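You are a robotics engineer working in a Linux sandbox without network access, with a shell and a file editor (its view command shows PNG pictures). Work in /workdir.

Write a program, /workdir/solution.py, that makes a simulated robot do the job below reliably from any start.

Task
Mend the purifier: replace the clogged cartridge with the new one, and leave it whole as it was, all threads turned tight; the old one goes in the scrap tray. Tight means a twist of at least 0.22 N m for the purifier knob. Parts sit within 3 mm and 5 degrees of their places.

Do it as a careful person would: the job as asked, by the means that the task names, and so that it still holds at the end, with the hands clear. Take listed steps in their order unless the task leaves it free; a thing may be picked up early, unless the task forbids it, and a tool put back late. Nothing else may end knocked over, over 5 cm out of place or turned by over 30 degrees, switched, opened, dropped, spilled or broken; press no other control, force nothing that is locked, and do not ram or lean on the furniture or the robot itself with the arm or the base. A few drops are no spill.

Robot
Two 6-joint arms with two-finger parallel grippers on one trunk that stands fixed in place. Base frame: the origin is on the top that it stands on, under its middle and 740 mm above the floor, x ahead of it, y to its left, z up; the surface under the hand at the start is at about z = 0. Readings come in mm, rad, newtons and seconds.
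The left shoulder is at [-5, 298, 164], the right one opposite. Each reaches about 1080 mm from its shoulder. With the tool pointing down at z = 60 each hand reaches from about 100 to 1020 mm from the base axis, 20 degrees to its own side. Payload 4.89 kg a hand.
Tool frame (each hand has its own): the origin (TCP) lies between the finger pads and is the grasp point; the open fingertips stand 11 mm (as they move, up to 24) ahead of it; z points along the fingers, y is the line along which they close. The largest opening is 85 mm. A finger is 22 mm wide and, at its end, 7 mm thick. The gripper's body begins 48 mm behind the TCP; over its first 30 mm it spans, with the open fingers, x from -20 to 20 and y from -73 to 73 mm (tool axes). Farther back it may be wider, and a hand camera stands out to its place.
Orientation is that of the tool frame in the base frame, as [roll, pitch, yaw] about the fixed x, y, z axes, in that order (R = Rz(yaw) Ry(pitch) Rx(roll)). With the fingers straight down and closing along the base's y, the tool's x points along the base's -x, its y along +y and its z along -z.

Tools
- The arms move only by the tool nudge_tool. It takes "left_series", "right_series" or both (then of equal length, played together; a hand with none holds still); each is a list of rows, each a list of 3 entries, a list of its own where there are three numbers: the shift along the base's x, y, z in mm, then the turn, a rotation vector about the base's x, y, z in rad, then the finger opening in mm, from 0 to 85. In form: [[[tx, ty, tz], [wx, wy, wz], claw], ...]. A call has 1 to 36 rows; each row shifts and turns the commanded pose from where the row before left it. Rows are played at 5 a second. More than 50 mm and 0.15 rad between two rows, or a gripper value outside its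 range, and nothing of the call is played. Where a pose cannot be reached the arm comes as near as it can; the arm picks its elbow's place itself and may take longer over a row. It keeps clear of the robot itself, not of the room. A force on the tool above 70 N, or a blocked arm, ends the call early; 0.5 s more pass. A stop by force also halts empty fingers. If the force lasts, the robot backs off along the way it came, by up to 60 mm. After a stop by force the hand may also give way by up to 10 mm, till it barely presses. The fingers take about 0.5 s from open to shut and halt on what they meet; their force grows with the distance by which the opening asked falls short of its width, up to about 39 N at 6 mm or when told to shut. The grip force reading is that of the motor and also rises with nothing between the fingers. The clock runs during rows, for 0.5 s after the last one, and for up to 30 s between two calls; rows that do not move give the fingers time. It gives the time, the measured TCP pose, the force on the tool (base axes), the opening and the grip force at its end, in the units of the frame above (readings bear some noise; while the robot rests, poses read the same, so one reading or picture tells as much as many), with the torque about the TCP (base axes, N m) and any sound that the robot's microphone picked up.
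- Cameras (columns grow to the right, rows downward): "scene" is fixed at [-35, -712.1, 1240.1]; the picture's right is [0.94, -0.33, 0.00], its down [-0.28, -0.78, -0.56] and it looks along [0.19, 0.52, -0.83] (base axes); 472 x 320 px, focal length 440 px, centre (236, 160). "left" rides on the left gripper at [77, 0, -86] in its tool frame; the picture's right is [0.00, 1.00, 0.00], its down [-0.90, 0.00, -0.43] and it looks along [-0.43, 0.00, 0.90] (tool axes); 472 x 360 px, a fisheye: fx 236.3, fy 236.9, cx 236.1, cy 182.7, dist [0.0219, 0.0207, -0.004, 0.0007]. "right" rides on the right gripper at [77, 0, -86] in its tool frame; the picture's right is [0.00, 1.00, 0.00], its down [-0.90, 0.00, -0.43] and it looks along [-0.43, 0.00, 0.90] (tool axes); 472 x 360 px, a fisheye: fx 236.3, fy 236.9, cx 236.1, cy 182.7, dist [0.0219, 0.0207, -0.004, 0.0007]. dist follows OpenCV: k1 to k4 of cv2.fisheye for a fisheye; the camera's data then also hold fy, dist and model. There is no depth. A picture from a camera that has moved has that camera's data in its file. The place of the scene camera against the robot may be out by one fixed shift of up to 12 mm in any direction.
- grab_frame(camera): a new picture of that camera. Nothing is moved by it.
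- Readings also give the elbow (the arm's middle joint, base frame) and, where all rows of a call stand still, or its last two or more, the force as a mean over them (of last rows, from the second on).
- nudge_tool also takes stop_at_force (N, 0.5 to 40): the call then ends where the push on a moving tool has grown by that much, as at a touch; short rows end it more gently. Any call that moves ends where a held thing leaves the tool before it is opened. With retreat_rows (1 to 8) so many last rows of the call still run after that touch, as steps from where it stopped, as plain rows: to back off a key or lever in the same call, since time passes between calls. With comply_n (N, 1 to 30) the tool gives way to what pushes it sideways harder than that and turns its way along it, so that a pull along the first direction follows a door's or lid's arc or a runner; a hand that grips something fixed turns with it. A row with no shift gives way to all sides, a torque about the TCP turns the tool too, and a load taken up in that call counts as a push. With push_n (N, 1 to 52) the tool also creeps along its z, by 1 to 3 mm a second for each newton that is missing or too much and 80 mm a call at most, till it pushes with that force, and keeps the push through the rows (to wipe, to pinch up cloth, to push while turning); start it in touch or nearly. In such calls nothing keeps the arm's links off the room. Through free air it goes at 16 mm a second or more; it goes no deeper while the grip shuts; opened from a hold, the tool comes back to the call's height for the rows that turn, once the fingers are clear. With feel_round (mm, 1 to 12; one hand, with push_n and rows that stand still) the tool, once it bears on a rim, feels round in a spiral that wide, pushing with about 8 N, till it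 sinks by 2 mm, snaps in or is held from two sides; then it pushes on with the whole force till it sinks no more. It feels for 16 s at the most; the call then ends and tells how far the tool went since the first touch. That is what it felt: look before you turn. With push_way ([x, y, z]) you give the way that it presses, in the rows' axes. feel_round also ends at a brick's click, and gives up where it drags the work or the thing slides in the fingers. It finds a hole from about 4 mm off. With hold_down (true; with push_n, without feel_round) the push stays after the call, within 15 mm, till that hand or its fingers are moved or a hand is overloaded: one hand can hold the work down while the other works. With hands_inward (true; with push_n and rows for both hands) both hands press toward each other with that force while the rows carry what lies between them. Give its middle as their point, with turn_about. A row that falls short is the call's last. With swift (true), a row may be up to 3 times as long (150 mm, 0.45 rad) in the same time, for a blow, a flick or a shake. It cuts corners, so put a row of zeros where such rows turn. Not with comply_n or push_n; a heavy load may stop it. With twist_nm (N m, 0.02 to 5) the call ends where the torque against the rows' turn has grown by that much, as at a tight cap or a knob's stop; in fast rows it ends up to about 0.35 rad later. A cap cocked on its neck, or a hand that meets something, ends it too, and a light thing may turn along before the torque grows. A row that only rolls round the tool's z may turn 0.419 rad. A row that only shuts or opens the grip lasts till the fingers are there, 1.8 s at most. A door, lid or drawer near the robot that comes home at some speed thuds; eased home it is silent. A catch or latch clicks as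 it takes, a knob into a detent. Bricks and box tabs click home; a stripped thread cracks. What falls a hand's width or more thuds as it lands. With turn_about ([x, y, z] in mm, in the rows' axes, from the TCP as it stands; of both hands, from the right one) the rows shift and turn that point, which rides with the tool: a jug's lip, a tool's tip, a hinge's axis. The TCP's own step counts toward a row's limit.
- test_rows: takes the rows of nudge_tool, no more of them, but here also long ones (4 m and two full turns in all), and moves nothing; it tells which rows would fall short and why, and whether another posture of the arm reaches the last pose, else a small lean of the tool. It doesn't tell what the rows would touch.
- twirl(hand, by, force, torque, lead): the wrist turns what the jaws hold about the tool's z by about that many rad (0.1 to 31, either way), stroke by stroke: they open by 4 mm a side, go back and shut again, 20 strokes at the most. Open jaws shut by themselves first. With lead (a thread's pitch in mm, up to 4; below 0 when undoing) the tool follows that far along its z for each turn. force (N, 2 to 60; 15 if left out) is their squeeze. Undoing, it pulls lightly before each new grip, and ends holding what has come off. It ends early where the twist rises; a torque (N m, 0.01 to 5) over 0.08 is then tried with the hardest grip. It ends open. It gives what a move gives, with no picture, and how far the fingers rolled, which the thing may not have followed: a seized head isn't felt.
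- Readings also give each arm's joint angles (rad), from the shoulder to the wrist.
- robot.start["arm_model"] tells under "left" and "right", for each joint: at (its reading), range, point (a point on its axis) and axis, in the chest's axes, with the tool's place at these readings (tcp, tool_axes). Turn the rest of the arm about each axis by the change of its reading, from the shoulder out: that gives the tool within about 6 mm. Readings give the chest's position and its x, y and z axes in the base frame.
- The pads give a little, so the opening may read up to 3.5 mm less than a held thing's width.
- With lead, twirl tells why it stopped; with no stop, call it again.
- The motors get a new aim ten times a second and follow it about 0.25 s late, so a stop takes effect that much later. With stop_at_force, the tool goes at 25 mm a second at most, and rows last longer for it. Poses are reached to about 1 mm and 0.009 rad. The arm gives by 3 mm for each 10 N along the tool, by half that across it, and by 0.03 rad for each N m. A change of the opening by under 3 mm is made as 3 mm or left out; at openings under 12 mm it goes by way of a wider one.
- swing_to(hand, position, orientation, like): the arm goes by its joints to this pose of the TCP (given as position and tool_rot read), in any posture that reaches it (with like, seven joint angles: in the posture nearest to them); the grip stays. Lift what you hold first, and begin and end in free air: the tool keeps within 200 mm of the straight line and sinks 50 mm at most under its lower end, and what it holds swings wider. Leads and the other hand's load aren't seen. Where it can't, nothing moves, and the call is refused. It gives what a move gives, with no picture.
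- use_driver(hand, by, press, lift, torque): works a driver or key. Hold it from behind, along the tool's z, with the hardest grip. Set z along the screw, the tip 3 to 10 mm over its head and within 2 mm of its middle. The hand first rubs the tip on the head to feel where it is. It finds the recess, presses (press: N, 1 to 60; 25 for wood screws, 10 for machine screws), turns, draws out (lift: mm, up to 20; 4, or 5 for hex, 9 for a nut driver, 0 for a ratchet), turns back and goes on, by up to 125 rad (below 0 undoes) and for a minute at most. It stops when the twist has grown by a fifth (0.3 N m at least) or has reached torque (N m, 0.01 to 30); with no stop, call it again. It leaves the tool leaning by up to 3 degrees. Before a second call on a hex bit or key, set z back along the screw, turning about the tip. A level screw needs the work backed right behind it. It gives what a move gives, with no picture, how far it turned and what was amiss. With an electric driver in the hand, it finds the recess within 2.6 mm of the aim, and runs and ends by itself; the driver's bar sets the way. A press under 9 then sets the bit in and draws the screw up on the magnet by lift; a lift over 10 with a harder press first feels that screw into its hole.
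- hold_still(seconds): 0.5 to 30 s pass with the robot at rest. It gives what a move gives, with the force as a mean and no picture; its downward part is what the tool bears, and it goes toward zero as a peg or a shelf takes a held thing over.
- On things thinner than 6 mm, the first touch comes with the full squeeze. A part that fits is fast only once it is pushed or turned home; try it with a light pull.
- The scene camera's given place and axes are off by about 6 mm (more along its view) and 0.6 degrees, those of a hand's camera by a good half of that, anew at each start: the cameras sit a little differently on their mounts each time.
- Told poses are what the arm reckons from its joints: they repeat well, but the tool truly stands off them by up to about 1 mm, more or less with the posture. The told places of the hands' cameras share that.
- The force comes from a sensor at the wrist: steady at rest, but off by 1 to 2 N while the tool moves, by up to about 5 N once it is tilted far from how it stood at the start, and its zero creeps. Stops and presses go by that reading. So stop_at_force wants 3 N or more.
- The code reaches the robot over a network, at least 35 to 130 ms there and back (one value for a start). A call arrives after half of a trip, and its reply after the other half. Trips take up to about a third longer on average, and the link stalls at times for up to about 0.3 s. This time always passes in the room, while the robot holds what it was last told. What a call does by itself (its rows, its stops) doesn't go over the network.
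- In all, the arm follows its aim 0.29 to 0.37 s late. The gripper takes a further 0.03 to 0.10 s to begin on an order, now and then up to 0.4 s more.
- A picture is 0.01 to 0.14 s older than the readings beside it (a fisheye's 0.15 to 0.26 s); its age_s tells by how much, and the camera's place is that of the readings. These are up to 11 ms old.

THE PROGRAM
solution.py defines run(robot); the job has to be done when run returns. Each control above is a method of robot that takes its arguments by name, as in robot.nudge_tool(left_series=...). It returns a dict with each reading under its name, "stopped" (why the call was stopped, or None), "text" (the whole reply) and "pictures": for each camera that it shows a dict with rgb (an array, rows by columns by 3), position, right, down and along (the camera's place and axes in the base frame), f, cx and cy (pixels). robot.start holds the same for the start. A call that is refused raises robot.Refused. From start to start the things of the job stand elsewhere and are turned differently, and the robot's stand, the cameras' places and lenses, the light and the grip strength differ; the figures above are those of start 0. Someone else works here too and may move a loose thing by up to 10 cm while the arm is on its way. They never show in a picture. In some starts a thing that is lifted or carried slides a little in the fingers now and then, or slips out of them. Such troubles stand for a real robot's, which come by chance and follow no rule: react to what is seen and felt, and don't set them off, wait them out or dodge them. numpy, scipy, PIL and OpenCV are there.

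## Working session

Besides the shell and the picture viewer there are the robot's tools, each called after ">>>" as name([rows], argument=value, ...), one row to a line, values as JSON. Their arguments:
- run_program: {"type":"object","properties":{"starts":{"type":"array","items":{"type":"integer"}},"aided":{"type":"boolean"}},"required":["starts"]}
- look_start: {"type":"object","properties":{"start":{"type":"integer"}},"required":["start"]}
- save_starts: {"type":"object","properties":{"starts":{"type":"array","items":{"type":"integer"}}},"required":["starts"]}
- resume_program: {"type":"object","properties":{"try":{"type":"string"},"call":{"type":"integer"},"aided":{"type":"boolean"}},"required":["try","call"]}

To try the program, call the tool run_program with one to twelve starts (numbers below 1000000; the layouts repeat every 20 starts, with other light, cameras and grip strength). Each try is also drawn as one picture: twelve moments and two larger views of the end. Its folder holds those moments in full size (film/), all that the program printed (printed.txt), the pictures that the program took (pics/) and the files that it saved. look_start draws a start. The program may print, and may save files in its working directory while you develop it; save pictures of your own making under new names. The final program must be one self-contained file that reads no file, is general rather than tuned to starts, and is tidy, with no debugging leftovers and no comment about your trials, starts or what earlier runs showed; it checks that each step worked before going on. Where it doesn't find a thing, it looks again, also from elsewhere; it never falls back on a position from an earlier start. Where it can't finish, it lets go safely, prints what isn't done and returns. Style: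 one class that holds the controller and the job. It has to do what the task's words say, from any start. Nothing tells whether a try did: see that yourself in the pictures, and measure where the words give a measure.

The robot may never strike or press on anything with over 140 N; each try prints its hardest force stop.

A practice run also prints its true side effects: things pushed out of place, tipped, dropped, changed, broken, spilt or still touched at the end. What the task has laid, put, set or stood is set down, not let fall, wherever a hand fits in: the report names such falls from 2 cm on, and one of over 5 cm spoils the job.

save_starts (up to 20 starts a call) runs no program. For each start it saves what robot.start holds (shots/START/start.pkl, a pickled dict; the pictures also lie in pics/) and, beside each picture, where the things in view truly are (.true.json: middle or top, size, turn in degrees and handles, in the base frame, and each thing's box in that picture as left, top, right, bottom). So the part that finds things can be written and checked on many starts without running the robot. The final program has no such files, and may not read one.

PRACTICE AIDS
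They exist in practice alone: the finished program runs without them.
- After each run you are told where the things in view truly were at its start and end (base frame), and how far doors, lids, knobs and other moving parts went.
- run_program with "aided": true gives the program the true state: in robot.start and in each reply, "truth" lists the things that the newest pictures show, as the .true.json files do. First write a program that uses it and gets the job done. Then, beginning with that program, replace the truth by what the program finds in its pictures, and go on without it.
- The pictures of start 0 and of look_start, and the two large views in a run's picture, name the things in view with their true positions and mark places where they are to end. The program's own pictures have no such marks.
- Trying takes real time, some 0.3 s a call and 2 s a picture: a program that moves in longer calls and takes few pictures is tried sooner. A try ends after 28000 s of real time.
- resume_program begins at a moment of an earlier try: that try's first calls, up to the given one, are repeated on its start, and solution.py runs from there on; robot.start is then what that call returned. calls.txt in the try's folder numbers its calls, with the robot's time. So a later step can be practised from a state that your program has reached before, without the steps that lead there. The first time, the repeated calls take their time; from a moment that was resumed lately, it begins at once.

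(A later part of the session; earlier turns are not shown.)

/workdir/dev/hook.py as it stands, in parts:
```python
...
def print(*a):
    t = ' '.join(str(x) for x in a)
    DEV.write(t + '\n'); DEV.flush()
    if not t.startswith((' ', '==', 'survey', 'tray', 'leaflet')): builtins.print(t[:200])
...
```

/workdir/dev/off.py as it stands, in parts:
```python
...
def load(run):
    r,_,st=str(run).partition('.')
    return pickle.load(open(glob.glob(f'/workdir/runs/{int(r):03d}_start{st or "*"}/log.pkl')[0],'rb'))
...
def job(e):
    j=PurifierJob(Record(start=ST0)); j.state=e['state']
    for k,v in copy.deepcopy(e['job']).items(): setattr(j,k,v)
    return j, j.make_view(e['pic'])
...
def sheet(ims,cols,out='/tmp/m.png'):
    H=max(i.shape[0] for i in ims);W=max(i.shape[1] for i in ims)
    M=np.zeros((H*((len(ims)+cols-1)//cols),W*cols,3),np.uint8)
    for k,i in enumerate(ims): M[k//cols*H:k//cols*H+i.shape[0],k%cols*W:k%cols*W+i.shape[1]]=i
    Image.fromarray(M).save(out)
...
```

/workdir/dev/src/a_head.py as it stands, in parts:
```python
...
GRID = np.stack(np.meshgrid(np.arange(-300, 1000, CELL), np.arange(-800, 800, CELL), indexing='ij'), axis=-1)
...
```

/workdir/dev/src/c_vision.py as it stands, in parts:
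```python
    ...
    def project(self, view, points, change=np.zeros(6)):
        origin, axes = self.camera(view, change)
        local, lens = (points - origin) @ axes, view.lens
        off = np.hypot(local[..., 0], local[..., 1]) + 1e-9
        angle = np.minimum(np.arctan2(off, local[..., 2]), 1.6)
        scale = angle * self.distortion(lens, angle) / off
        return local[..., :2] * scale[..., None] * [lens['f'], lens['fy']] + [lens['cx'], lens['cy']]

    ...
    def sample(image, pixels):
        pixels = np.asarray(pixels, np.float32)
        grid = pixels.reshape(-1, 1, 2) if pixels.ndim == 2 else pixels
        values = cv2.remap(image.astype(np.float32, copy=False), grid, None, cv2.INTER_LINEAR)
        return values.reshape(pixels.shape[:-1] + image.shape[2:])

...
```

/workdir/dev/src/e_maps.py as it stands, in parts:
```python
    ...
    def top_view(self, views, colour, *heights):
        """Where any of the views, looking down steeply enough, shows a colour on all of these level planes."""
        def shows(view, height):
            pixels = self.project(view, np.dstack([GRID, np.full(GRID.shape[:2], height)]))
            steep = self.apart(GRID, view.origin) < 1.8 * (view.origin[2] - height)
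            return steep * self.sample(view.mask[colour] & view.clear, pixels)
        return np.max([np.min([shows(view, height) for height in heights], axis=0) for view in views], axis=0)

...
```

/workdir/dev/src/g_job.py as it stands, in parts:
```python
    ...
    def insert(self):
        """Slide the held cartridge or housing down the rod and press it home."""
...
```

```bash
cd /workdir; cut -c1-220 runs/021_start37/dev.txt | head -120
```

```text
   planned drops {'knob': np.int64(41), 'housing': np.int64(16), 'new cartridge': np.int64(1)}
== STEP survey t 0.0
survey: centre [234.  -81.4   0. ] mount [ 1.5  1.8  0.8 -4.4  2.  -2.2] spout 357.0 new [ 236.2 -258.5   47.5]
tray (array([124., 264.]), 0.97, 108)
leaflet (array([ 448., -336.]), 1.29, 34)
== STEP set_aside knob t 66.9
   grip knob ([234.0, -81.0, 157.0], [-0.98, 0.0], 63.2) tests 1 cpu 0.0
   #43 look 12 t73 at [234.  -81.  221.8  -1.   -0. ] w 63.2
     seen knob [234.4 -81.3 143.4] ax [  0   0 100] agr 0.92/1.00 fill 1.00 | err [-0.6 -1.3  1.4] tilt 0
     seen housing [234.1 -81.4  78.5] ax [  0   0 100] agr 0.88/0.54 fill 0.95 | err [-0.9 -1.4  0.5] tilt 0
   #44 t76 nudge_tool {'stop_at_force': 7} [234.  -81.5 158.7] F [0.3, 0.5, 0.3] T 0.0 w 63.2  | 
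   #50 t148 twirl {'by': -31, 'force': 35, 'lead': -1.25} [234.1 -80.3 161.2] F [-0.4, 0.2, -0.4] T 0.0 w 52.7 -15.184 | 
   #51 t213 twirl {'by': -31, 'force': 35, 'lead': -1.25} [234.4 -80.5 163.3] F [0.1, 0.4, -0.2] T 0.0 w 52.1 -12.566 | 
   #52 t274 twirl {'by': -31, 'force': 35, 'lead': -1.25} [234.5 -79.9 170.5] F [0.3, 0.5, -0.7] T -0.01 w 33.6 -12.566 | it has come off its thread and is still held
   #56 look 14 t278 at [234.5 -80.  184.5   1.6  -0. ] w 33.6
     HELD [ 0.3  0.  15.3] knob [234.5 -80.3 169.2] ax [  0  -1 100] agr 0.82/0.58 fill 1.00 | err [-0.5 -0.3  0.2] tilt 1 true in hand [ 0.1 -0.5 15.5]
     seen housing [234.  -81.2  78.3] ax [  0   0 100] agr 0.86/0.40 fill 1.00 | err [-1.  -1.2  0.3] tilt 0
   release knob [312.  40.  25.] [-0.98, 0.01] axis [ 0. -0.  1.]
   #60 look 15 t285 at [311.1  39.8  63.6  -1.    0. ] w 33.6
     HELD [-0.9 -0.  15. ] knob [311.6  39.1  48.6] ax [  0   0 100] agr 0.76/0.60 fill 1.00 | err [ 0.6 -0.9  0.6] tilt 1 true in hand [ 0.1  0.  15.6]
   #61 t289 nudge_tool {'stop_at_force': 4} [312.1  39.6  25.9] F [0.2, 0.9, 0.6] T 0.02 w 33.6  | stopped in row 16 (left hand): touch
   #65 look 16 t293 at [311.6  39.9  95.8  -1.    0. ] w 56.5
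     seen knob [312.1  38.1  10. ] ax [  0   0 100] agr 0.96/1.00 fill 1.00 | err [ 0.1 -1.9  0. ] tilt 0 hole 0.95
== STEP set_aside housing t 292.8
   grip housing ([234.0, -81.0, 116.0], [-0.98, 0.0], 85) tests 1 cpu 0.0
   #70 look 17 t298 at [234.5 -80.8 181.6  -1.    0. ] w 85.3
     seen housing [234.  -81.2  77.8] ax [  0   0 100] agr 0.86/0.75 fill 0.97 | err [-1.  -1.2 -0.2] tilt 0
   #71 t302 nudge_tool {'stop_at_force': 7} [234.1 -81.5 116. ] F [0.3, 0.8, 0.0] T 0.01 w 85.3  | 
   #77 look 19 t309 at [233.6 -81.  247.   -1.   -0. ] w 56.7
     HELD [ 0.1 -0.  38.6] housing [233.6 -80.9 208.4] ax [  0  -1 100] agr 0.84/0.72 fill 1.00 | err [-0.4 -0.9 -0.6] tilt 0 true in hand [ 0.7  0.8 38. ]
   release housing [ 124. -184.   93.] [-0.98, -0.01] axis [-0.  0.  1.]
FORCED DROP housing at [ 185.6 -126.   234.1]
   #79 heard: thud
Setback: the housing slipped from the fingers.
   #84 look 20 t318 at [ 179.  -132.3  340.5   -1.1    0. ] w 60.5
     NEWPOSE housing [  75.4 -194.7   27.8] ax [-71 -71   0] agr 0.98/1.00 fill 1.00 | err [-1.6 -1.7 -1.2] tilt 90
== STEP scrap t 318.4
   grip clogged cartridge ([233.0, -87.0, 104.0], [-1.77, 0.55], 69.2) tests 4 cpu 0.3
   #92 look 21 t325 at [233.2 -87.1 168.8  -1.8   0.5] w 69.3
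     seen clogged cartridge [234.9 -79.7  76.1] ax [  0   0 100] agr 0.88/0.50 fill 1.00 | err [-0.1  0.3  4.1] tilt 0
   #93 t329 nudge_tool {'stop_at_force': 7} [234.  -84.9 108.1] F [1.8, -0.3, 1.7] T 0.13 w 69.3  | 
   #99 look 23 t336 at [233.7 -84.4 238.3  -1.8   0.6] w 40.3
     HELD [-16.   -0.   34.4] clogged cartridge [234.6 -80.  200.7] ax [  0   0 100] agr 0.98/0.27 fill 1.00 | err [-0.4 -1.  -1.3] tilt 0 true in hand [-14.4   0.4  33.8]
   release clogged cartridge [128. 262.  89.] [-0.46, 0.56] axis [ 0. -0.  1.]
   #103 look 24 t343 at [128.3 261.9 123.   -0.5   0.6] w 40.3
     HELD [-16.8  -0.   35.3] clogged cartridge [124.3 263.9  84.2] ax [ -2   1 100] agr 0.57/0.28 fill 1.00 | err [ 0.3 -0.1 -2.8] tilt 0 true in hand [-15.   -0.2  33.1]
   #104 t347 nudge_tool {'stop_at_force': 4} [127.4 261.8  87.5] F [0.1, 1.8, 0.1] T 0.11 w 40.3  | stopped in row 15 (left hand): touch
   #108 look 25 t351 at [127.6 261.7 157.4  -0.5   0.6] w 61.9
     seen clogged cartridge [122.3 262.8  51.5] ax [  0   0 100] agr 0.79/0.50 fill 1.00 | err [-0.7 -1.2 -0.5] tilt 0
== STEP put_in new cartridge t 350.8
   grip new cartridge ([236.0, -258.0, 85.0], [-0.98, 0.0], 69.2) tests 1 cpu 0.0
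   #113 look 26 t360 at [ 235.5 -257.9  151.7   -1.     0. ] w 69.9
     seen new cartridge [ 235.7 -258.3   47.5] ax [  0   0 100] agr 0.79/0.76 fill 1.00 | err [-1.3 -1.3 -0.5] tilt 0
   #114 t364 nudge_tool {'stop_at_force': 7} [ 236.1 -258.7   85.5] F [0.1, 1.0, 0.0] T 0.0 w 69.9  | 
FORCED DROP new cartridge at [ 236.1 -258.6   95.7]
   #120 look 28 t371 at [ 235.7 -258.   103.6   -1.     0. ] w 41.6
     HELD [ 1.  -0.  54.2] new cartridge [ 235.1 -257.    49.4] ax [ -1   1 100] agr 0.67/0.59 fill 1.00 | err [-0.9  1.   1.4] tilt 0 true in hand [-0.3  0.3 55.6]
   #124 look 29 t377 at [235.3 -82.7 254.8  -1.    0. ] w 41.6
     HELD [ 0.8 -0.  54.9] new cartridge [234.5 -81.5 199.9] ax [  0   0 100] agr 0.75/0.59 fill 1.00 | err [-1.5  0.5  0.9] tilt 1 true in hand [-0.5  0.9 55.8]
   #125 t384 nudge_tool {'stop_at_force': 5} [236.  -82.6 127.7] F [0.2, 1.1, 0.5] T 0.0 w 41.6  | stopped in row 29 (left hand): touch
   #126 t385 nudge_tool {'push_n': 12} [235.6 -82.5 127.6] F [0.5, 2.7, 10.1] T -0.01 w 41.6  | 
   #130 look 30 t389 at [235.7 -82.6 192.9  -1.    0. ] w 61.9
     seen new cartridge [233.  -80.8  73. ] ax [  0   0 100] agr 1.00/0.50 fill 0.95 | err [-2.  -0.8  1. ] tilt 0
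== STEP put_in housing t 389.4
   grip housing ([75.0, -194.0, 38.0], [-2.36, 0.0], 85) tests 1 cpu 0.0
   #135 look 31 t396 at [  74.3 -194.5  140.3   -2.4   -0. ] w 84.8
     seen housing [  76.1 -194.4   28.3] ax [-71 -70   0] agr 0.98/1.00 fill 1.00 | err [-0.9 -1.4 -0.7] tilt 90
   #136 t401 nudge_tool {'stop_at_force': 7} [  75.9 -194.7   37.7] F [0.1, 1.0, 0.7] T -0.01 w 84.8  | 
   #145 look 33 t409 at [  76.6 -193.7   63.    -2.4    0. ] w 56.7
     HELD [-0.6  0.  10.8] housing [  76.2 -194.1   52.2] ax [-71 -71  -1] agr 0.83/0.61 fill 0.94 | err [-1.8 -1.1 -0.8] tilt 90 true in hand [ 1.5  0.6 10. ]
   release housing [ 144. -199.   40.] [-0.98, -0.01] axis [ 0.6 -0.8  0. ]
   #149 look 34 t414 at [ 143.7 -199.7   78.8   -1.    -0. ] w 56.7
     HELD [-0.5 -0.  11.2] housing [ 144.  -200.2   67.6] ax [ 55 -83   0] agr 0.61/0.62 fill 1.00 | err [ 0.  -1.2 -0.4] tilt 90 true in hand [ 0.5  0.6 10.8]
   #150 t418 nudge_tool {'stop_at_force': 4} [ 144.2 -199.2   39.1] F [0.3, 0.4, 0.7] T 0.01 w 56.7  | stopped in row 17 (left hand): touch
   #154 look 35 t422 at [ 144.2 -199.2  108.8   -1.    -0. ] w 77.9
     seen housing [ 143.7 -200.3   28.4] ax [ 56 -83  -1] agr 0.95/1.00 fill 1.00 | err [-1.3 -1.3  0.4] tilt 90
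   grip housing ([159.0, -223.0, 35.0], [-0.98, 0.8], 85) tests 1 cpu 0.0
   #159 look 36 t427 at [ 157.9 -222.9  140.4   -1.     0.8] w 85.3
     seen housing [ 143.1 -199.5   27.9] ax [ 56 -83   0] agr 0.99/1.00 fill 1.00 | err [-1.9 -0.5 -0.1] tilt 90
   #160 t433 nudge_tool {'stop_at_force': 7} [ 158.4 -222.5   34.9] F [0.7, 1.2, 0.0] T 0.08 w 85.3  | 
   #168 look 38 t440 at [ 178.6 -251.    79.9   -1.     0.8] w 56.7
     HELD [14.6 -0.  24.6] housing [ 163.2 -227.9   73.2] ax [ 56 -83   3] agr 0.37/0.64 fill 1.00 | err [-1.8  1.1 -0.8] tilt 90 true in hand [13.8  0.9 22.7]
   release housing [ 144. -194.   82.] [-1.51, -0.74] axis [0. 0. 1.]
   #172 look 39 t445 at [ 143.7 -193.9  119.6   -1.5   -0.7] w 56.7
     HELD [13.  -0.  23.7] housing [ 144.1 -200.1   93.3] ax [  0   0 100] agr 0.45/0.54 fill 1.00 | err [-0.9 -1.1  1.3] tilt 2 true in hand [14.7  1.  23.9]
   #173 t449 nudge_tool {'stop_at_force': 4} [ 143.5 -194.1   82.1] F [-3.3, 3.8, -1.3] T 0.33 w 56.7  | stopped in row 17 (left hand): touch
   #177 look 40 t453 at [ 143.6 -194.   151.8   -1.5   -0.7] w 78.3
     seen housing [ 143.2 -200.2   54. ] ax [  0   0 100] agr 0.81/1.00 fill 1.00 | err [-1.8 -2.2  0. ] tilt 0 hole 0.20
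   grip housing ([143.0, -200.0, 92.0], [-0.98, 0.0], 85) tests 1 cpu 0.0
   #182 look 41 t460 at [ 143.9 -199.4  157.9   -1.    -0. ] w 85.3
     seen housing [ 143.3 -198.9   54. ] ax [  0   0 100] agr 0.86/1.00 fill 0.97 | err [-1.7 -0.9  0. ] tilt 0 hole 0.27
   #183 t464 nudge_tool {'stop_at_force': 7} [ 143.5 -199.2   91.9] F [0.2, 0.6, 0.3] T 0.01 w 85.3  | 
   #190 look 43 t470 at [ 143.4 -198.4  116.9   -1.    -0. ] w 58.0
     HELD [-0.  -0.  37.2] housing [ 143.5 -198.5   79.7] ax [  0   0 100] agr 0.86/0.67 fill 1.00 | err [-0.5 -0.5 -0.3] tilt 0 true in hand [ 0.1  0.7 36.9]
   #196 look 44 t477 at [234.5 -81.2 244.   -1.   -0. ] w 58.0
     HELD [ 0.1 -0.  37.4] housing [234.5 -81.2 206.6] ax [  0   0 100] agr 0.86/0.68 fill 1.00 | err [-0.5 -0.2 -0.4] tilt 0 true in hand [-0.   0.5 37. ]
   #197 t483 nudge_tool {'stop_at_force': 5} [234.8 -81.5 120.8] F [0.0, 1.8, -1.0] T -0.01 w 57.5  | stopped in row 28 (left hand): touch
   #198 t501 nudge_tool {'push_n': 10, 'feel_round': 5} [233.5 -80.6 114. ] F [4.2, 4.4, 6.7] T -0.07 w 57.5  | 
   #199 t503 nudge_tool {'push_n': 10, 'comply_n': 2} [233.7 -80.7 113.9] F [-0.2, 2.7, 8.5] T -0.04 w 57.5  | 
   #200 t504 nudge_tool {'stop_at_force': 5} [233.6 -80.5 113.8] F [0.5, 1.3, 1.4] T 0.0 w 57.5  | stopped in row 2 (left hand): touch
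   #201 t505 nudge_tool {'push_n': 12} [233.7 -80.6 113.8] F [1.4, 2.1, 10.3] T 0.0 w 57.5  | 
   #205 look 45 t510 at [233.1 -80.2 179.3  -1.   -0. ] w 77.9
     seen housing [233.5 -81.7  77.6] ax [  0   0 100] agr 0.90/0.75 fill 0.97 | err [-0.5 -1.7 -0.4] tilt 0
== STEP screw_on t 509.8
   grip knob ([312.0, 39.0, 25.0], [-0.98, 0.0], 63.2) tests 1 cpu 0.0
   #210 look 46 t515 at [312.5  39.3 139.6  -1.   -0. ] w 64.0
     seen knob [311.8  38.5  10. ] ax [  0   0 100] agr 0.99/1.00 fill 1.00 | err [-0.2 -1.5  0. ] tilt 0 hole 0.95
   #211 t521 nudge_tool {'stop_at_force': 7} [311.8  37.9  24.6] F [0.7, 0.6, 0.4] T 0.0 w 64.0  | 
   #218 look 48 t527 at [312.6  37.4  50.1  -1.   -0. ] w 33.6
     HELD [ 0.1 -0.  15.3] knob [312.6  37.5  34.8] ax [  0   0 100] agr 0.76/0.58 fill 1.00 | err [ 0.6 -1.5 -0.2] tilt 0 true in hand [ 1.7  0.4 15.1]
FORCED DROP knob at [273.3 -22.  182.4]
Setback: the knob slipped from the fingers.
   #224 look 49 t539 at [269.  -27.5 340.1  -0.9  -0. ] w 60.9
     NEWPOSE knob [380.  189.1  10. ] ax [  0   0 100] agr 1.00/1.00 fill 1.00
   grip knob ([380.0, 189.0, 25.0], [-0.98, 0.0], 63.2) tests 1 cpu 0.0
   #229 look 50 t546 at [379.7 189.3 139.9  -1.    0. ] w 63.6
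     NEWPOSE knob [380.5 189.   10. ] ax [   0    0 -100] agr 0.83/1.00 fill 1.00 hole 0.03
   grip knob ([375.0, 185.0, 25.0], [0.59, -0.8], 63.2) tests 1 cpu 0.0
   #234 look 51 t553 at [375.3 184.4 140.3   0.6  -0.8] w 63.6
     seen knob [380.2 188.4  10. ] ax [   0    0 -100] agr 0.47/1.00 fill 1.00 hole 0.05
```

```bash
cd /workdir; cut -c1-220 runs/021_start37/dev.txt | sed -n 120,200p; python3 dev/off.py 21.37 'range(12)' 4; python3 - <<'E'
import sys; sys.path.insert(0,'dev')
from off import *
for r in ['21.37','21.24']:
    L=load(r)
    for e in L[:12]:
        print(r,e['state']['left_position'],[(t['name'],t.get('centre',t.get('top')),t.get('turn'),t.get('size')) for t in e['truth'] if 'leaf' in t['name'] or t['name']=='purifier'])
E
```

```text
     seen knob [380.2 188.4  10. ] ax [   0    0 -100] agr 0.47/1.00 fill 1.00 hole 0.05
   #235 t559 nudge_tool {'stop_at_force': 7} [374.  184.9  25. ] F [1.3, -0.8, 2.7] T 0.15 w 63.6  | 
   #244 look 53 t567 at [344.5 164.2  70.5   0.6  -0.8] w 35.9
     HELD [ 6.7 -0.  16.6] knob [350.5 168.2  54.1] ax [  -8   -5 -100] agr 0.73/0.61 fill 0.96 | err [-1.5 -0.8 -0.9] tilt 179 true in hand [ 4.9 -0.2 17.2]
   release knob [327.  37.  27.] [-0.2, 0.68] axis [-1.   0.2  0. ]
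   #248 look 54 t574 at [327.9  36.8  64.7  -0.2   0.7] w 35.9
     HELD [ 5.4 -0.  18.3] knob [312.6  39.8  53.7] ax [-98  19  -3] agr 0.53/0.62 fill 0.84 | err [-2.4 -0.2 -1.3] tilt 96 true in hand [ 4.4  0.7 15.8]
   #249 t578 nudge_tool {'stop_at_force': 4} [327.6  36.5  28.5] F [0.3, 3.4, -1.0] T 0.27 w 35.9  | stopped in row 15 (left hand): touch
   #253 look 55 t582 at [327.2  36.8  98.5  -0.2   0.7] w 55.6
     NEWPOSE knob [317.   44.3  17.8] ax [-98  21   1] agr 0.75/1.00 fill 0.93 | err [-1.  -0.7  0.8] tilt 88
   grip knob ([306.0, 47.0, 25.0], [-0.21, -0.8], 55.4) tests 1 cpu 0.0
   #258 look 56 t588 at [306.2  46.6 140.1  -0.2  -0.8] w 55.6
     seen knob [317.7  44.   15. ] ax [-97  22  -7] agr 0.82/1.00 fill 1.00 | err [-0.3 -1.  -2. ] tilt 88 hole 0.96
   #259 t594 nudge_tool {'stop_at_force': 7} [307.   46.9  22.8] F [-0.8, 0.9, 1.6] T -0.03 w 55.6  | 
   #266 look 58 t601 at [271.2  53.7  67.4  -0.2  -0.8] w 33.6
     HELD [-1.5 -0.  12.9] knob [281.3  51.6  59.5] ax [-98  21  -6] agr 0.85/0.57 fill 1.00 | err [-1.7 -0.4  0.5] tilt 88 true in hand [-2.2  0.8 14.4]
   release knob [320.  38.  25.] [-0.2, 0.82] axis [-0. -0.  1.]
   #270 look 59 t607 at [321.2  38.3  62.8  -0.2   0.8] w 33.6
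     HELD [-1.5 -0.  12.8] knob [313.   39.9  53. ] ax [  2   0 100] agr 0.84/0.58 fill 1.00 | err [-1.  -0.1  1. ] tilt 5 true in hand [-2.9  0.3 12.8]
   #271 t611 nudge_tool {'stop_at_force': 4} [320.7  38.7  24.2] F [0.2, 3.6, -1.0] T 0.33 w 33.6  | stopped in row 16 (left hand): touch
   #275 look 60 t615 at [320.3  38.6  94.1  -0.2   0.8] w 56.5
     seen knob [311.3  42.8  10. ] ax [  0   0 100] agr 0.99/1.00 fill 1.00 | err [-1.7 -1.2  0. ] tilt 0 hole 1.11
   grip knob ([311.0, 43.0, 25.0], [-0.98, 0.0], 63.2) tests 1 cpu 0.0
   #280 look 61 t622 at [311.1  43.6 140.4  -1.    0. ] w 63.6
     seen knob [311.9  42.1  10. ] ax [  0   0 100] agr 0.98/1.00 fill 1.00 | err [-1.1 -1.9  0. ] tilt 0 hole 0.95
   #281 t628 nudge_tool {'stop_at_force': 7} [312.1  42.4  25.5] F [0.3, 0.8, 0.2] T -0.01 w 63.6  | 
   #288 look 63 t634 at [312.8  40.6  49.9  -1.    0. ] w 35.3
     HELD [ 0.2 -0.  15.1] knob [312.7  40.7  34.8] ax [  0   1 100] agr 0.71/0.64 fill 1.00 | err [ 0.7 -2.3 -0.2] tilt 1 true in hand [ 2.4  0.7 14.9]
   #292 look 64 t642 at [233.8 -81.2 178.2   1.2   0. ] w 35.3
     HELD [ 1.4 -0.  15.6] knob [233.3 -82.7 162.6] ax [  0  -1 100] agr 0.86/0.64 fill 1.00 | err [-0.7  0.3 -1.4] tilt 1 true in hand [ 1.5 -0.8 14.2]
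   #297 look 65 t646 at [234.3 -80.2 178.7   1.2   0. ] w 35.3
     HELD [ 2.  -0.  14.5] knob [233.5 -82.3 164.2] ax [  0   0 100] agr 0.82/0.64 fill 1.00 | err [-0.5 -0.3  0.2] tilt 1 true in hand [ 1.5 -0.3 14.7]
   #302 look 66 t650 at [235.7 -78.8 177.3   1.2   0. ] w 35.3
     HELD [ 2.5 -0.  14.5] knob [234.8 -81.4 162.9] ax [  0   1 100] agr 0.87/0.64 fill 1.00 | err [-0.2 -0.4 -0.1] tilt 1 true in hand [ 2.  -0.1 14.3]
   #303 t653 nudge_tool {'stop_at_force': 3} [235.3 -78.7 165.7] F [0.1, 0.6, 0.6] T 0.0 w 34.0  | stopped in row 14 (left hand): touch
   #304 t670 nudge_tool {'push_n': 5, 'feel_round': 4} [234.3 -79.1 165.4] F [0.5, -0.2, -0.3] T -0.01 w 33.6  | 
   #305 t672 nudge_tool {'push_n': 5, 'comply_n': 2} [234.2 -79.2 164.6] F [0.0, 1.5, 4.9] T 0.0 w 33.6  | 
   #306 t676 nudge_tool {'push_n': 5, 'twist_nm': 0.2} [233.8 -80.3 163.9] F [-2.4, -3.6, 6.4] T 0.02 w 33.6  | 
   #307 t677 nudge_tool {'stop_at_force': 8} [233.8 -80.2 163.9] F [0.0, -3.3, -0.3] T 0.03 w 33.6  | stopped in row 4 (left hand): touch
   #309 t744 twirl {'by': 31, 'force': 35, 'lead': 1.25, 'torque': 0.38} [234.2 -80.2 159.9] F [0.4, 1.0, -0.4] T -0.01 w 50.4 16.581 | 
   #310 t810 twirl {'by': 31, 'force': 35, 'lead': 1.25, 'torque': 0.38} [234.5 -80.2 157.3] F [0.5, 1.0, -0.2] T -0.01 w 50.4 15.708 | 
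   #311 t836 twirl {'by': 31, 'force': 35, 'lead': 1.25, 'torque': 0.38} [234.4 -80.5 157.4] F [0.0, 0.9, -0.2] T -0.02 w 49.6 2.007 | the twist at the wrist rose to the torque asked for
   #314 look 67 t838 at [234.3 -80.4 222.4  -1.6  -0. ] w 49.6
     seen knob [234.4 -81.4 143.4] ax [  0   0 100] agr 0.91/1.00 fill 1.00 | err [-0.6 -1.4  1.4] tilt 0
     seen housing [233.3 -81.8  77.9] ax [  0   0 100] agr 0.84/0.54 fill 0.85 | err [-0.7 -1.8 -0.1] tilt 0
== STEP look_over t 838.5
   #317 look 68 t845 at [234.5 -82.1 340.4   0.6   0. ] w 49.6
     seen knob [234.3 -81.5 140.4] ax [  0   0 100] agr 0.69/0.81 fill 1.00 | err [-0.7 -1.5 -1.6] tilt 0
     seen housing [233.3 -81.8  77.9] ax [  0   0 100] agr 0.92/0.72 fill 1.00 | err [-0.7 -1.8 -0.1] tilt 0
The purifier is mended.
cpu 12.8 time 844.9 calls 317
21.37 [220.0, -110.2, 340.1] [('purifier leaflet', [500.0, -5.0, 133.0], None, [420.0, 193.0, 265.0])]
21.37 [430.4, -109.7, 339.8] [('purifier leaflet', [500.0, -5.0, 133.0], None, [420.0, 193.0, 265.0])]
21.37 [220.1, -330.9, 339.9] []
21.37 [429.4, 108.9, 339.7] [('purifier leaflet', [500.0, -5.0, 133.0], None, [420.0, 193.0, 265.0])]
21.37 [430.0, -329.4, 220.8] [('purifier leaflet', [500.0, -5.0, 133.0], None, [420.0, 193.0, 265.0])]
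21.37 [219.9, 330.0, 339.9] []
21.37 [229.8, -79.3, 339.6] [('purifier leaflet', [500.0, -5.0, 133.0], None, [420.0, 193.0, 265.0])]
21.37 [229.4, -78.9, 210.3] [('purifier leaflet', [500.0, -5.0, 133.0], None, [420.0, 193.0, 265.0])]
21.37 [229.9, -78.9, 210.0] [('purifier leaflet', [500.0, -5.0, 133.0], None, [420.0, 193.0, 265.0])]
21.37 [230.0, -79.3, 340.5] [('purifier leaflet', [500.0, -5.0, 133.0], None, [420.0, 193.0, 265.0])]
21.37 [230.3, -79.3, 340.1] [('purifier leaflet', [500.0, -5.0, 133.0], None, [420.0, 193.0, 265.0])]
21.37 [230.6, -79.8, 210.2] [('purifier leaflet', [500.0, -5.0, 133.0], None, [420.0, 193.0, 265.0])]
21.24 [220.9, -109.1, 338.9] [('purifier leaflet', [555.0, 18.0, 133.0], None, [420.0, 193.0, 265.0])]
21.24 [429.3, -110.4, 340.5] [('purifier leaflet', [555.0, 18.0, 133.0], None, [420.0, 193.0, 265.0])]
21.24 [219.8, -329.3, 340.1] []
21.24 [429.7, 110.5, 340.1] [('purifier leaflet', [555.0, 18.0, 133.0], None, [420.0, 193.0, 265.0])]
21.24 [429.7, -331.1, 220.6] [('purifier leaflet', [555.0, 18.0, 133.0], None, [420.0, 193.0, 265.0])]
21.24 [220.1, 330.7, 340.2] []
21.24 [219.8, -108.9, 339.2] [('purifier leaflet', [555.0, 18.0, 133.0], None, [420.0, 193.0, 265.0])]
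21.24 [430.2, -109.9, 340.4] [('purifier leaflet', [555.0, 18.0, 133.0], None, [420.0, 193.0, 265.0])]
21.24 [220.5, -331.0, 340.3] []
21.24 [430.1, 108.8, 340.2] [('purifier leaflet', [555.0, 18.0, 133.0], None, [420.0, 193.0, 265.0])]
21.24 [430.2, -328.8, 218.9] [('purifier leaflet', [555.0, 18.0, 133.0], None, [420.0, 193.0, 265.0])]
21.24 [220.5, 330.0, 339.7] []
```

View /tmp/m.png

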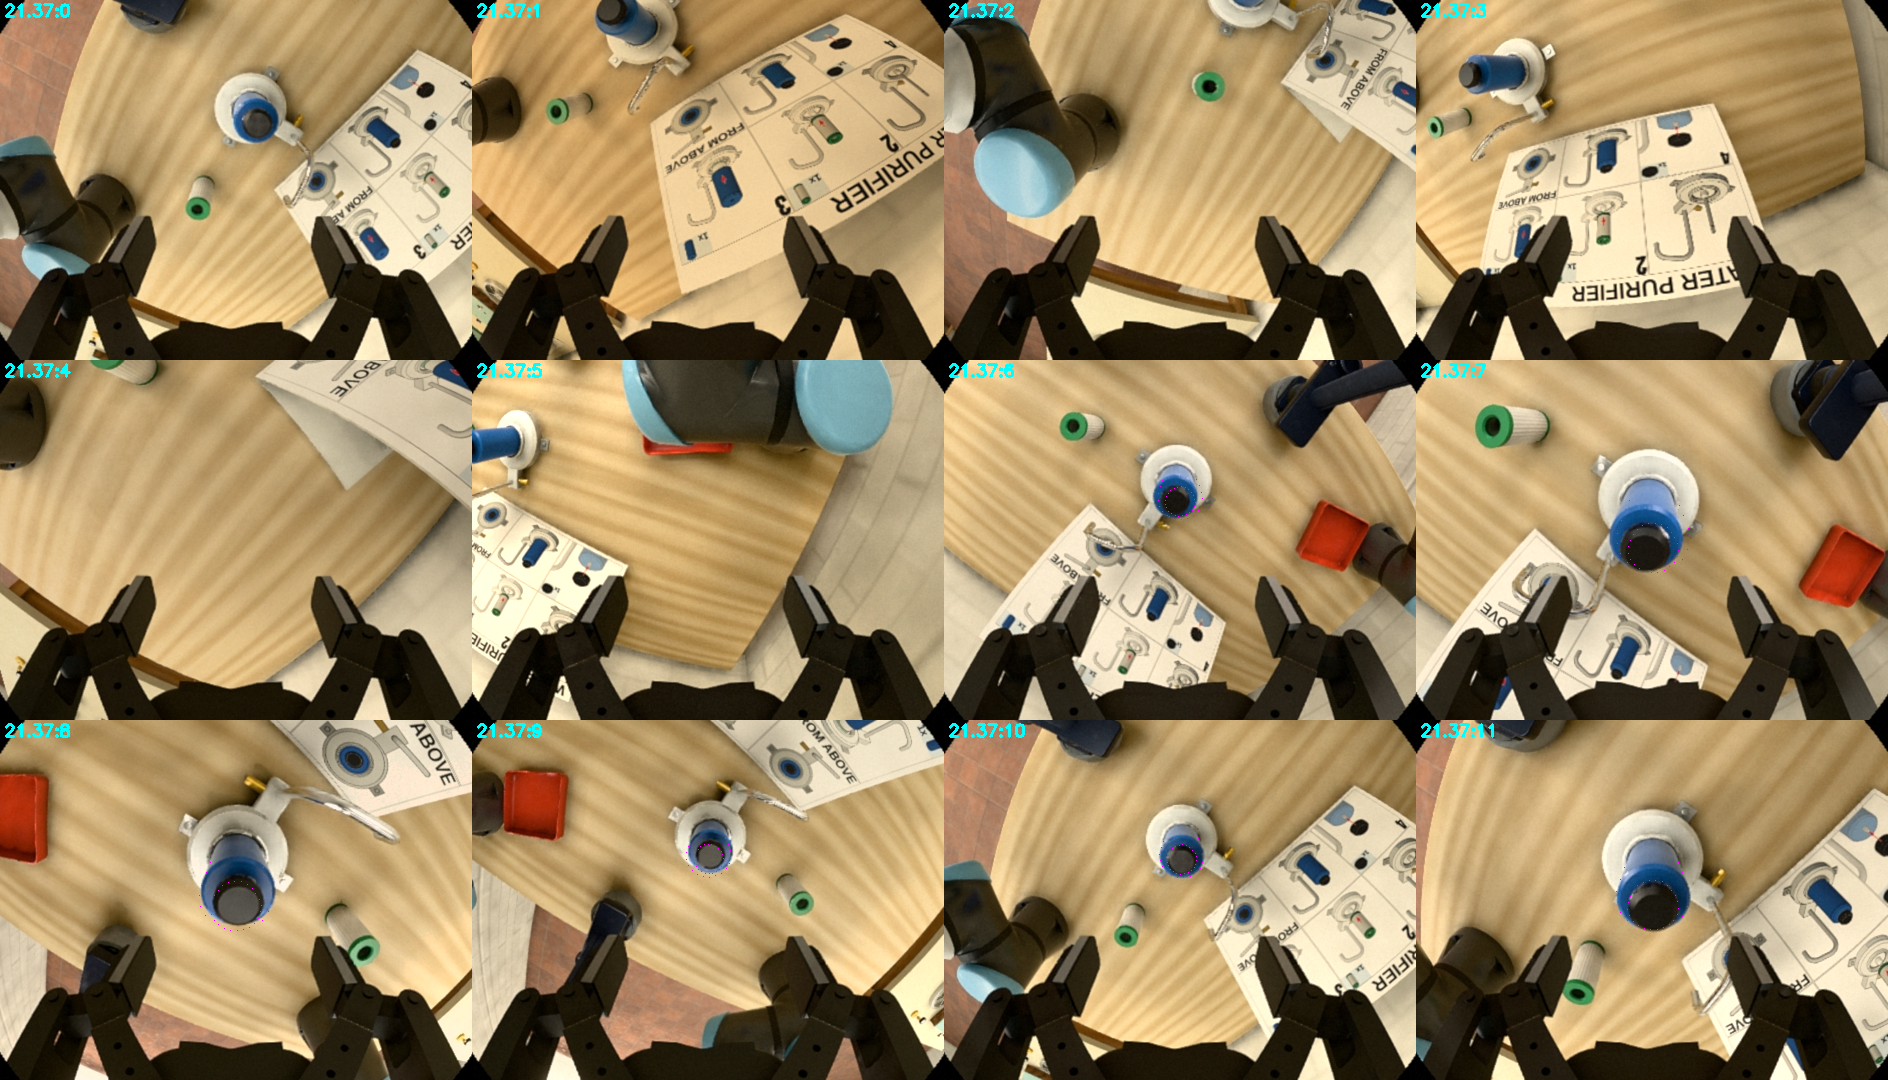

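```bash
cd /workdir; cat > dev/leaf.py <<'E'
import sys; sys.path.insert(0,'dev')
from off import *
def survey_views(r):
    L=load(r); out=[]
    for e in L:
        if e['job']['spout'] is not None: break
        out.append(e)
    j=job(L[len(out)])[0] if len(out)<len(L) else job(L[-1])[0]
    vs=[job(e)[1] for e in out]
    return j,vs,L
if __name__=='__main__':
    ims=[]
    for r in sys.argv[1:]:
        j,vs,L=survey_views(r)
        w=j.top_view(vs,'white',0); d=j.top_view(vs,'wood',0)
        im=np.dstack([d*200,w*200,w*0]).astype(np.uint8)[::-1,::-1]
        ims.append(cv2.resize(im,None,fx=2,fy=2,interpolation=cv2.INTER_NEAREST))
        for v in vs[:6]:
            im=np.clip(v.rgb,0,255).astype(np.uint8)//2
            im[...,1]+=v.mask['white']*np.uint8(120); im[...,0]+=v.mask['wood']*np.uint8(120)
            ims.append(im)
    sheet(ims,4)
E
python3 dev/leaf.py 21.37
```

```text
(no output)
```

View /tmp/m.png

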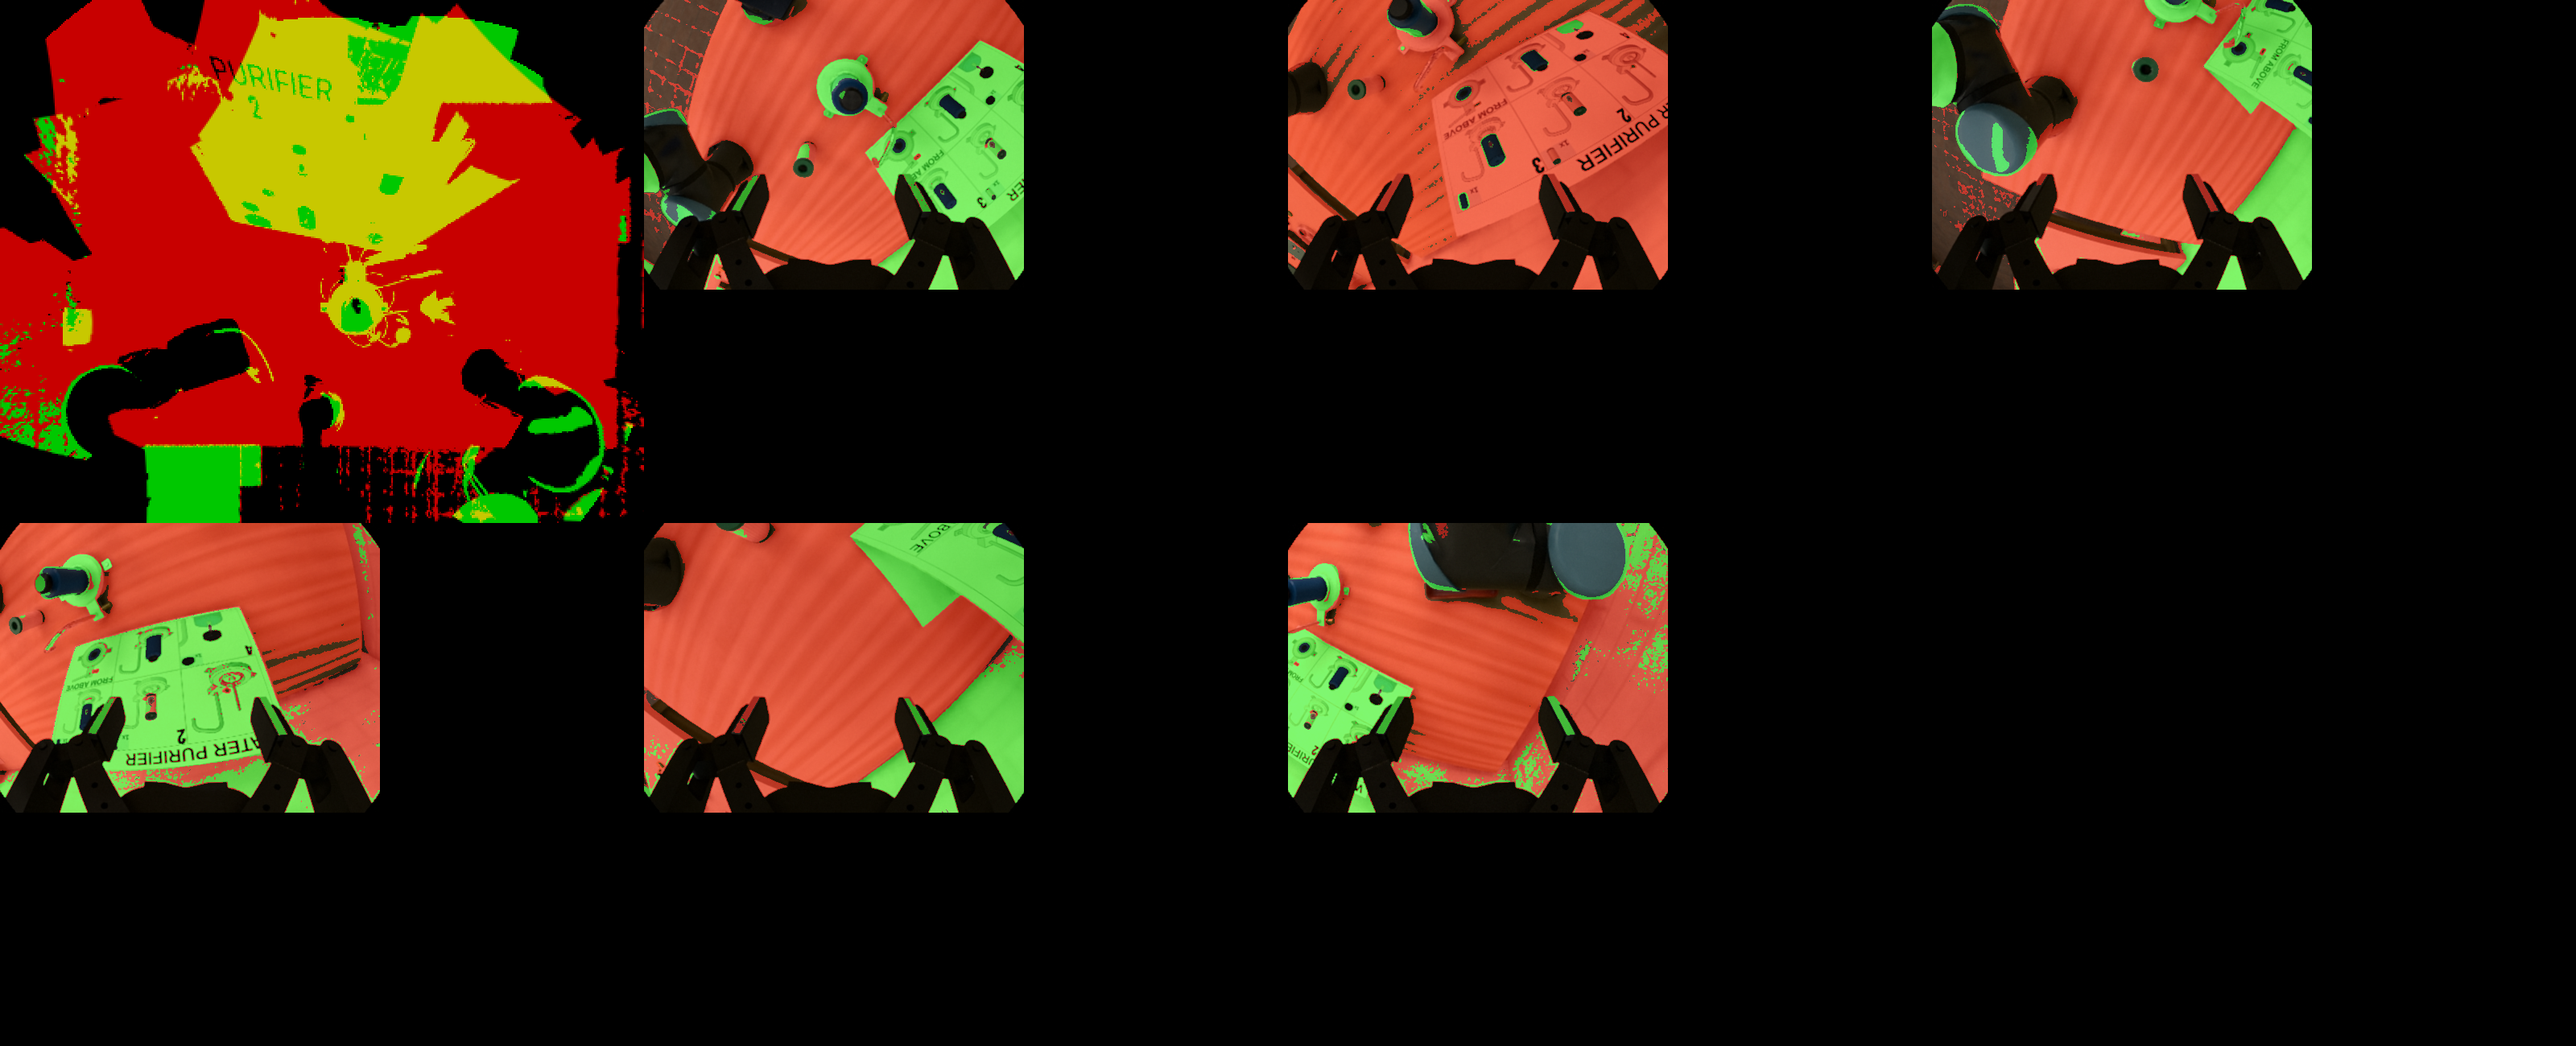

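```bash
cd /workdir; cat > /tmp/t.py <<'E'
import sys; sys.path.insert(0,'dev')
from off import *
for r in ['21.37','21.24','21.33','21.28']:
    L=load(r); print(r)
    out=[]
    for e in L[:30]:
        j,v=job(e)
        pts=GRID.reshape(-1,2); pts=pts[(pts[:,0]>100)&(pts[:,0]<370)&(abs(pts[:,1])<400)][::7]
        px=j.project(v,np.c_[pts,np.zeros(len(pts))]); ok=j.sample(v.clear,px)>.99
        c=j.sample(e['pic']['rgb'],px)[ok]; c=c[(c[:,0]>c[:,1])&(c[:,1]>1.1*c[:,2])&(c[:,1]>.6*c[:,0])]
        if len(c)<20: continue
        m=np.median(c,axis=0)
        out.append('%.2f/%.2f/%3d'%(np.median(c[:,0]/c[:,1]),np.median(c[:,2]/c[:,1]),m[1]))
    print('  '.join(out))
E
python3 /tmp/t.py
```

```text
21.37
1.16/0.72/156  1.15/0.73/150  1.16/0.72/146  1.15/0.73/156  1.15/0.74/165  1.16/0.71/135  1.16/0.71/144  1.16/0.72/168  1.17/0.71/170  1.17/0.71/152  1.16/0.72/146  1.16/0.71/144  1.16/0.71/154  1.16/0.71/142  1.17/0.70/147  1.16/0.72/136  1.16/0.72/151  1.16/0.71/148  1.17/0.71/124  1.17/0.71/137  1.16/0.71/151  1.18/0.69/145  1.18/0.69/141  1.18/0.69/133  1.21/0.63/108  1.23/0.62/110  1.16/0.71/141  1.16/0.71/137  1.16/0.71/149  1.16/0.71/140
21.24
1.18/0.71/180  1.18/0.72/181  1.19/0.71/174  1.18/0.72/166  1.18/0.72/176  1.18/0.71/154  1.19/0.71/162  1.18/0.72/168  1.18/0.71/177  1.18/0.72/161  1.18/0.72/180  1.18/0.71/160  1.19/0.71/176  1.18/0.72/187  1.19/0.70/166  1.18/0.73/185  1.18/0.72/165  1.18/0.71/174  1.19/0.71/162  1.18/0.72/168  1.18/0.70/169  1.18/0.72/164  1.18/0.72/179  1.18/0.71/169  1.19/0.71/176  1.18/0.72/166  1.18/0.71/186  1.18/0.73/174  1.18/0.72/175  1.19/0.71/145
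21.33
1.12/0.75/160  1.11/0.78/179  1.11/0.76/168  1.11/0.77/168  1.10/0.78/186  1.12/0.75/151  1.12/0.75/170  1.12/0.75/179  1.12/0.76/161  1.13/0.76/150  1.11/0.76/166  1.11/0.76/168  1.11/0.76/171  1.11/0.76/158  1.12/0.76/164  1.12/0.75/160  1.11/0.76/149  1.11/0.75/159  1.12/0.75/167  1.11/0.77/169  1.11/0.77/161  1.11/0.77/161  1.11/0.76/142  1.11/0.76/179  1.11/0.77/168  1.11/0.76/144  1.11/0.77/163  1.12/0.75/170  1.12/0.75/151  1.13/0.75/140
21.28
1.17/0.70/183  1.16/0.71/161  1.16/0.70/169  1.17/0.71/168  1.16/0.71/174  1.17/0.69/160  1.18/0.69/158  1.17/0.70/162  1.21/0.70/167  1.21/0.69/162  1.17/0.70/175  1.16/0.70/166  1.17/0.70/155  1.17/0.70/170  1.20/0.70/166  1.18/0.68/143  1.18/0.68/150  1.17/0.70/162  1.17/0.70/156  1.17/0.70/171  1.16/0.71/152  1.16/0.71/166  1.16/0.70/170  1.17/0.70/164  1.17/0.70/158  1.17/0.70/154  1.19/0.72/158  1.17/0.70/162  1.19/0.72/176  1.18/0.74/138
```

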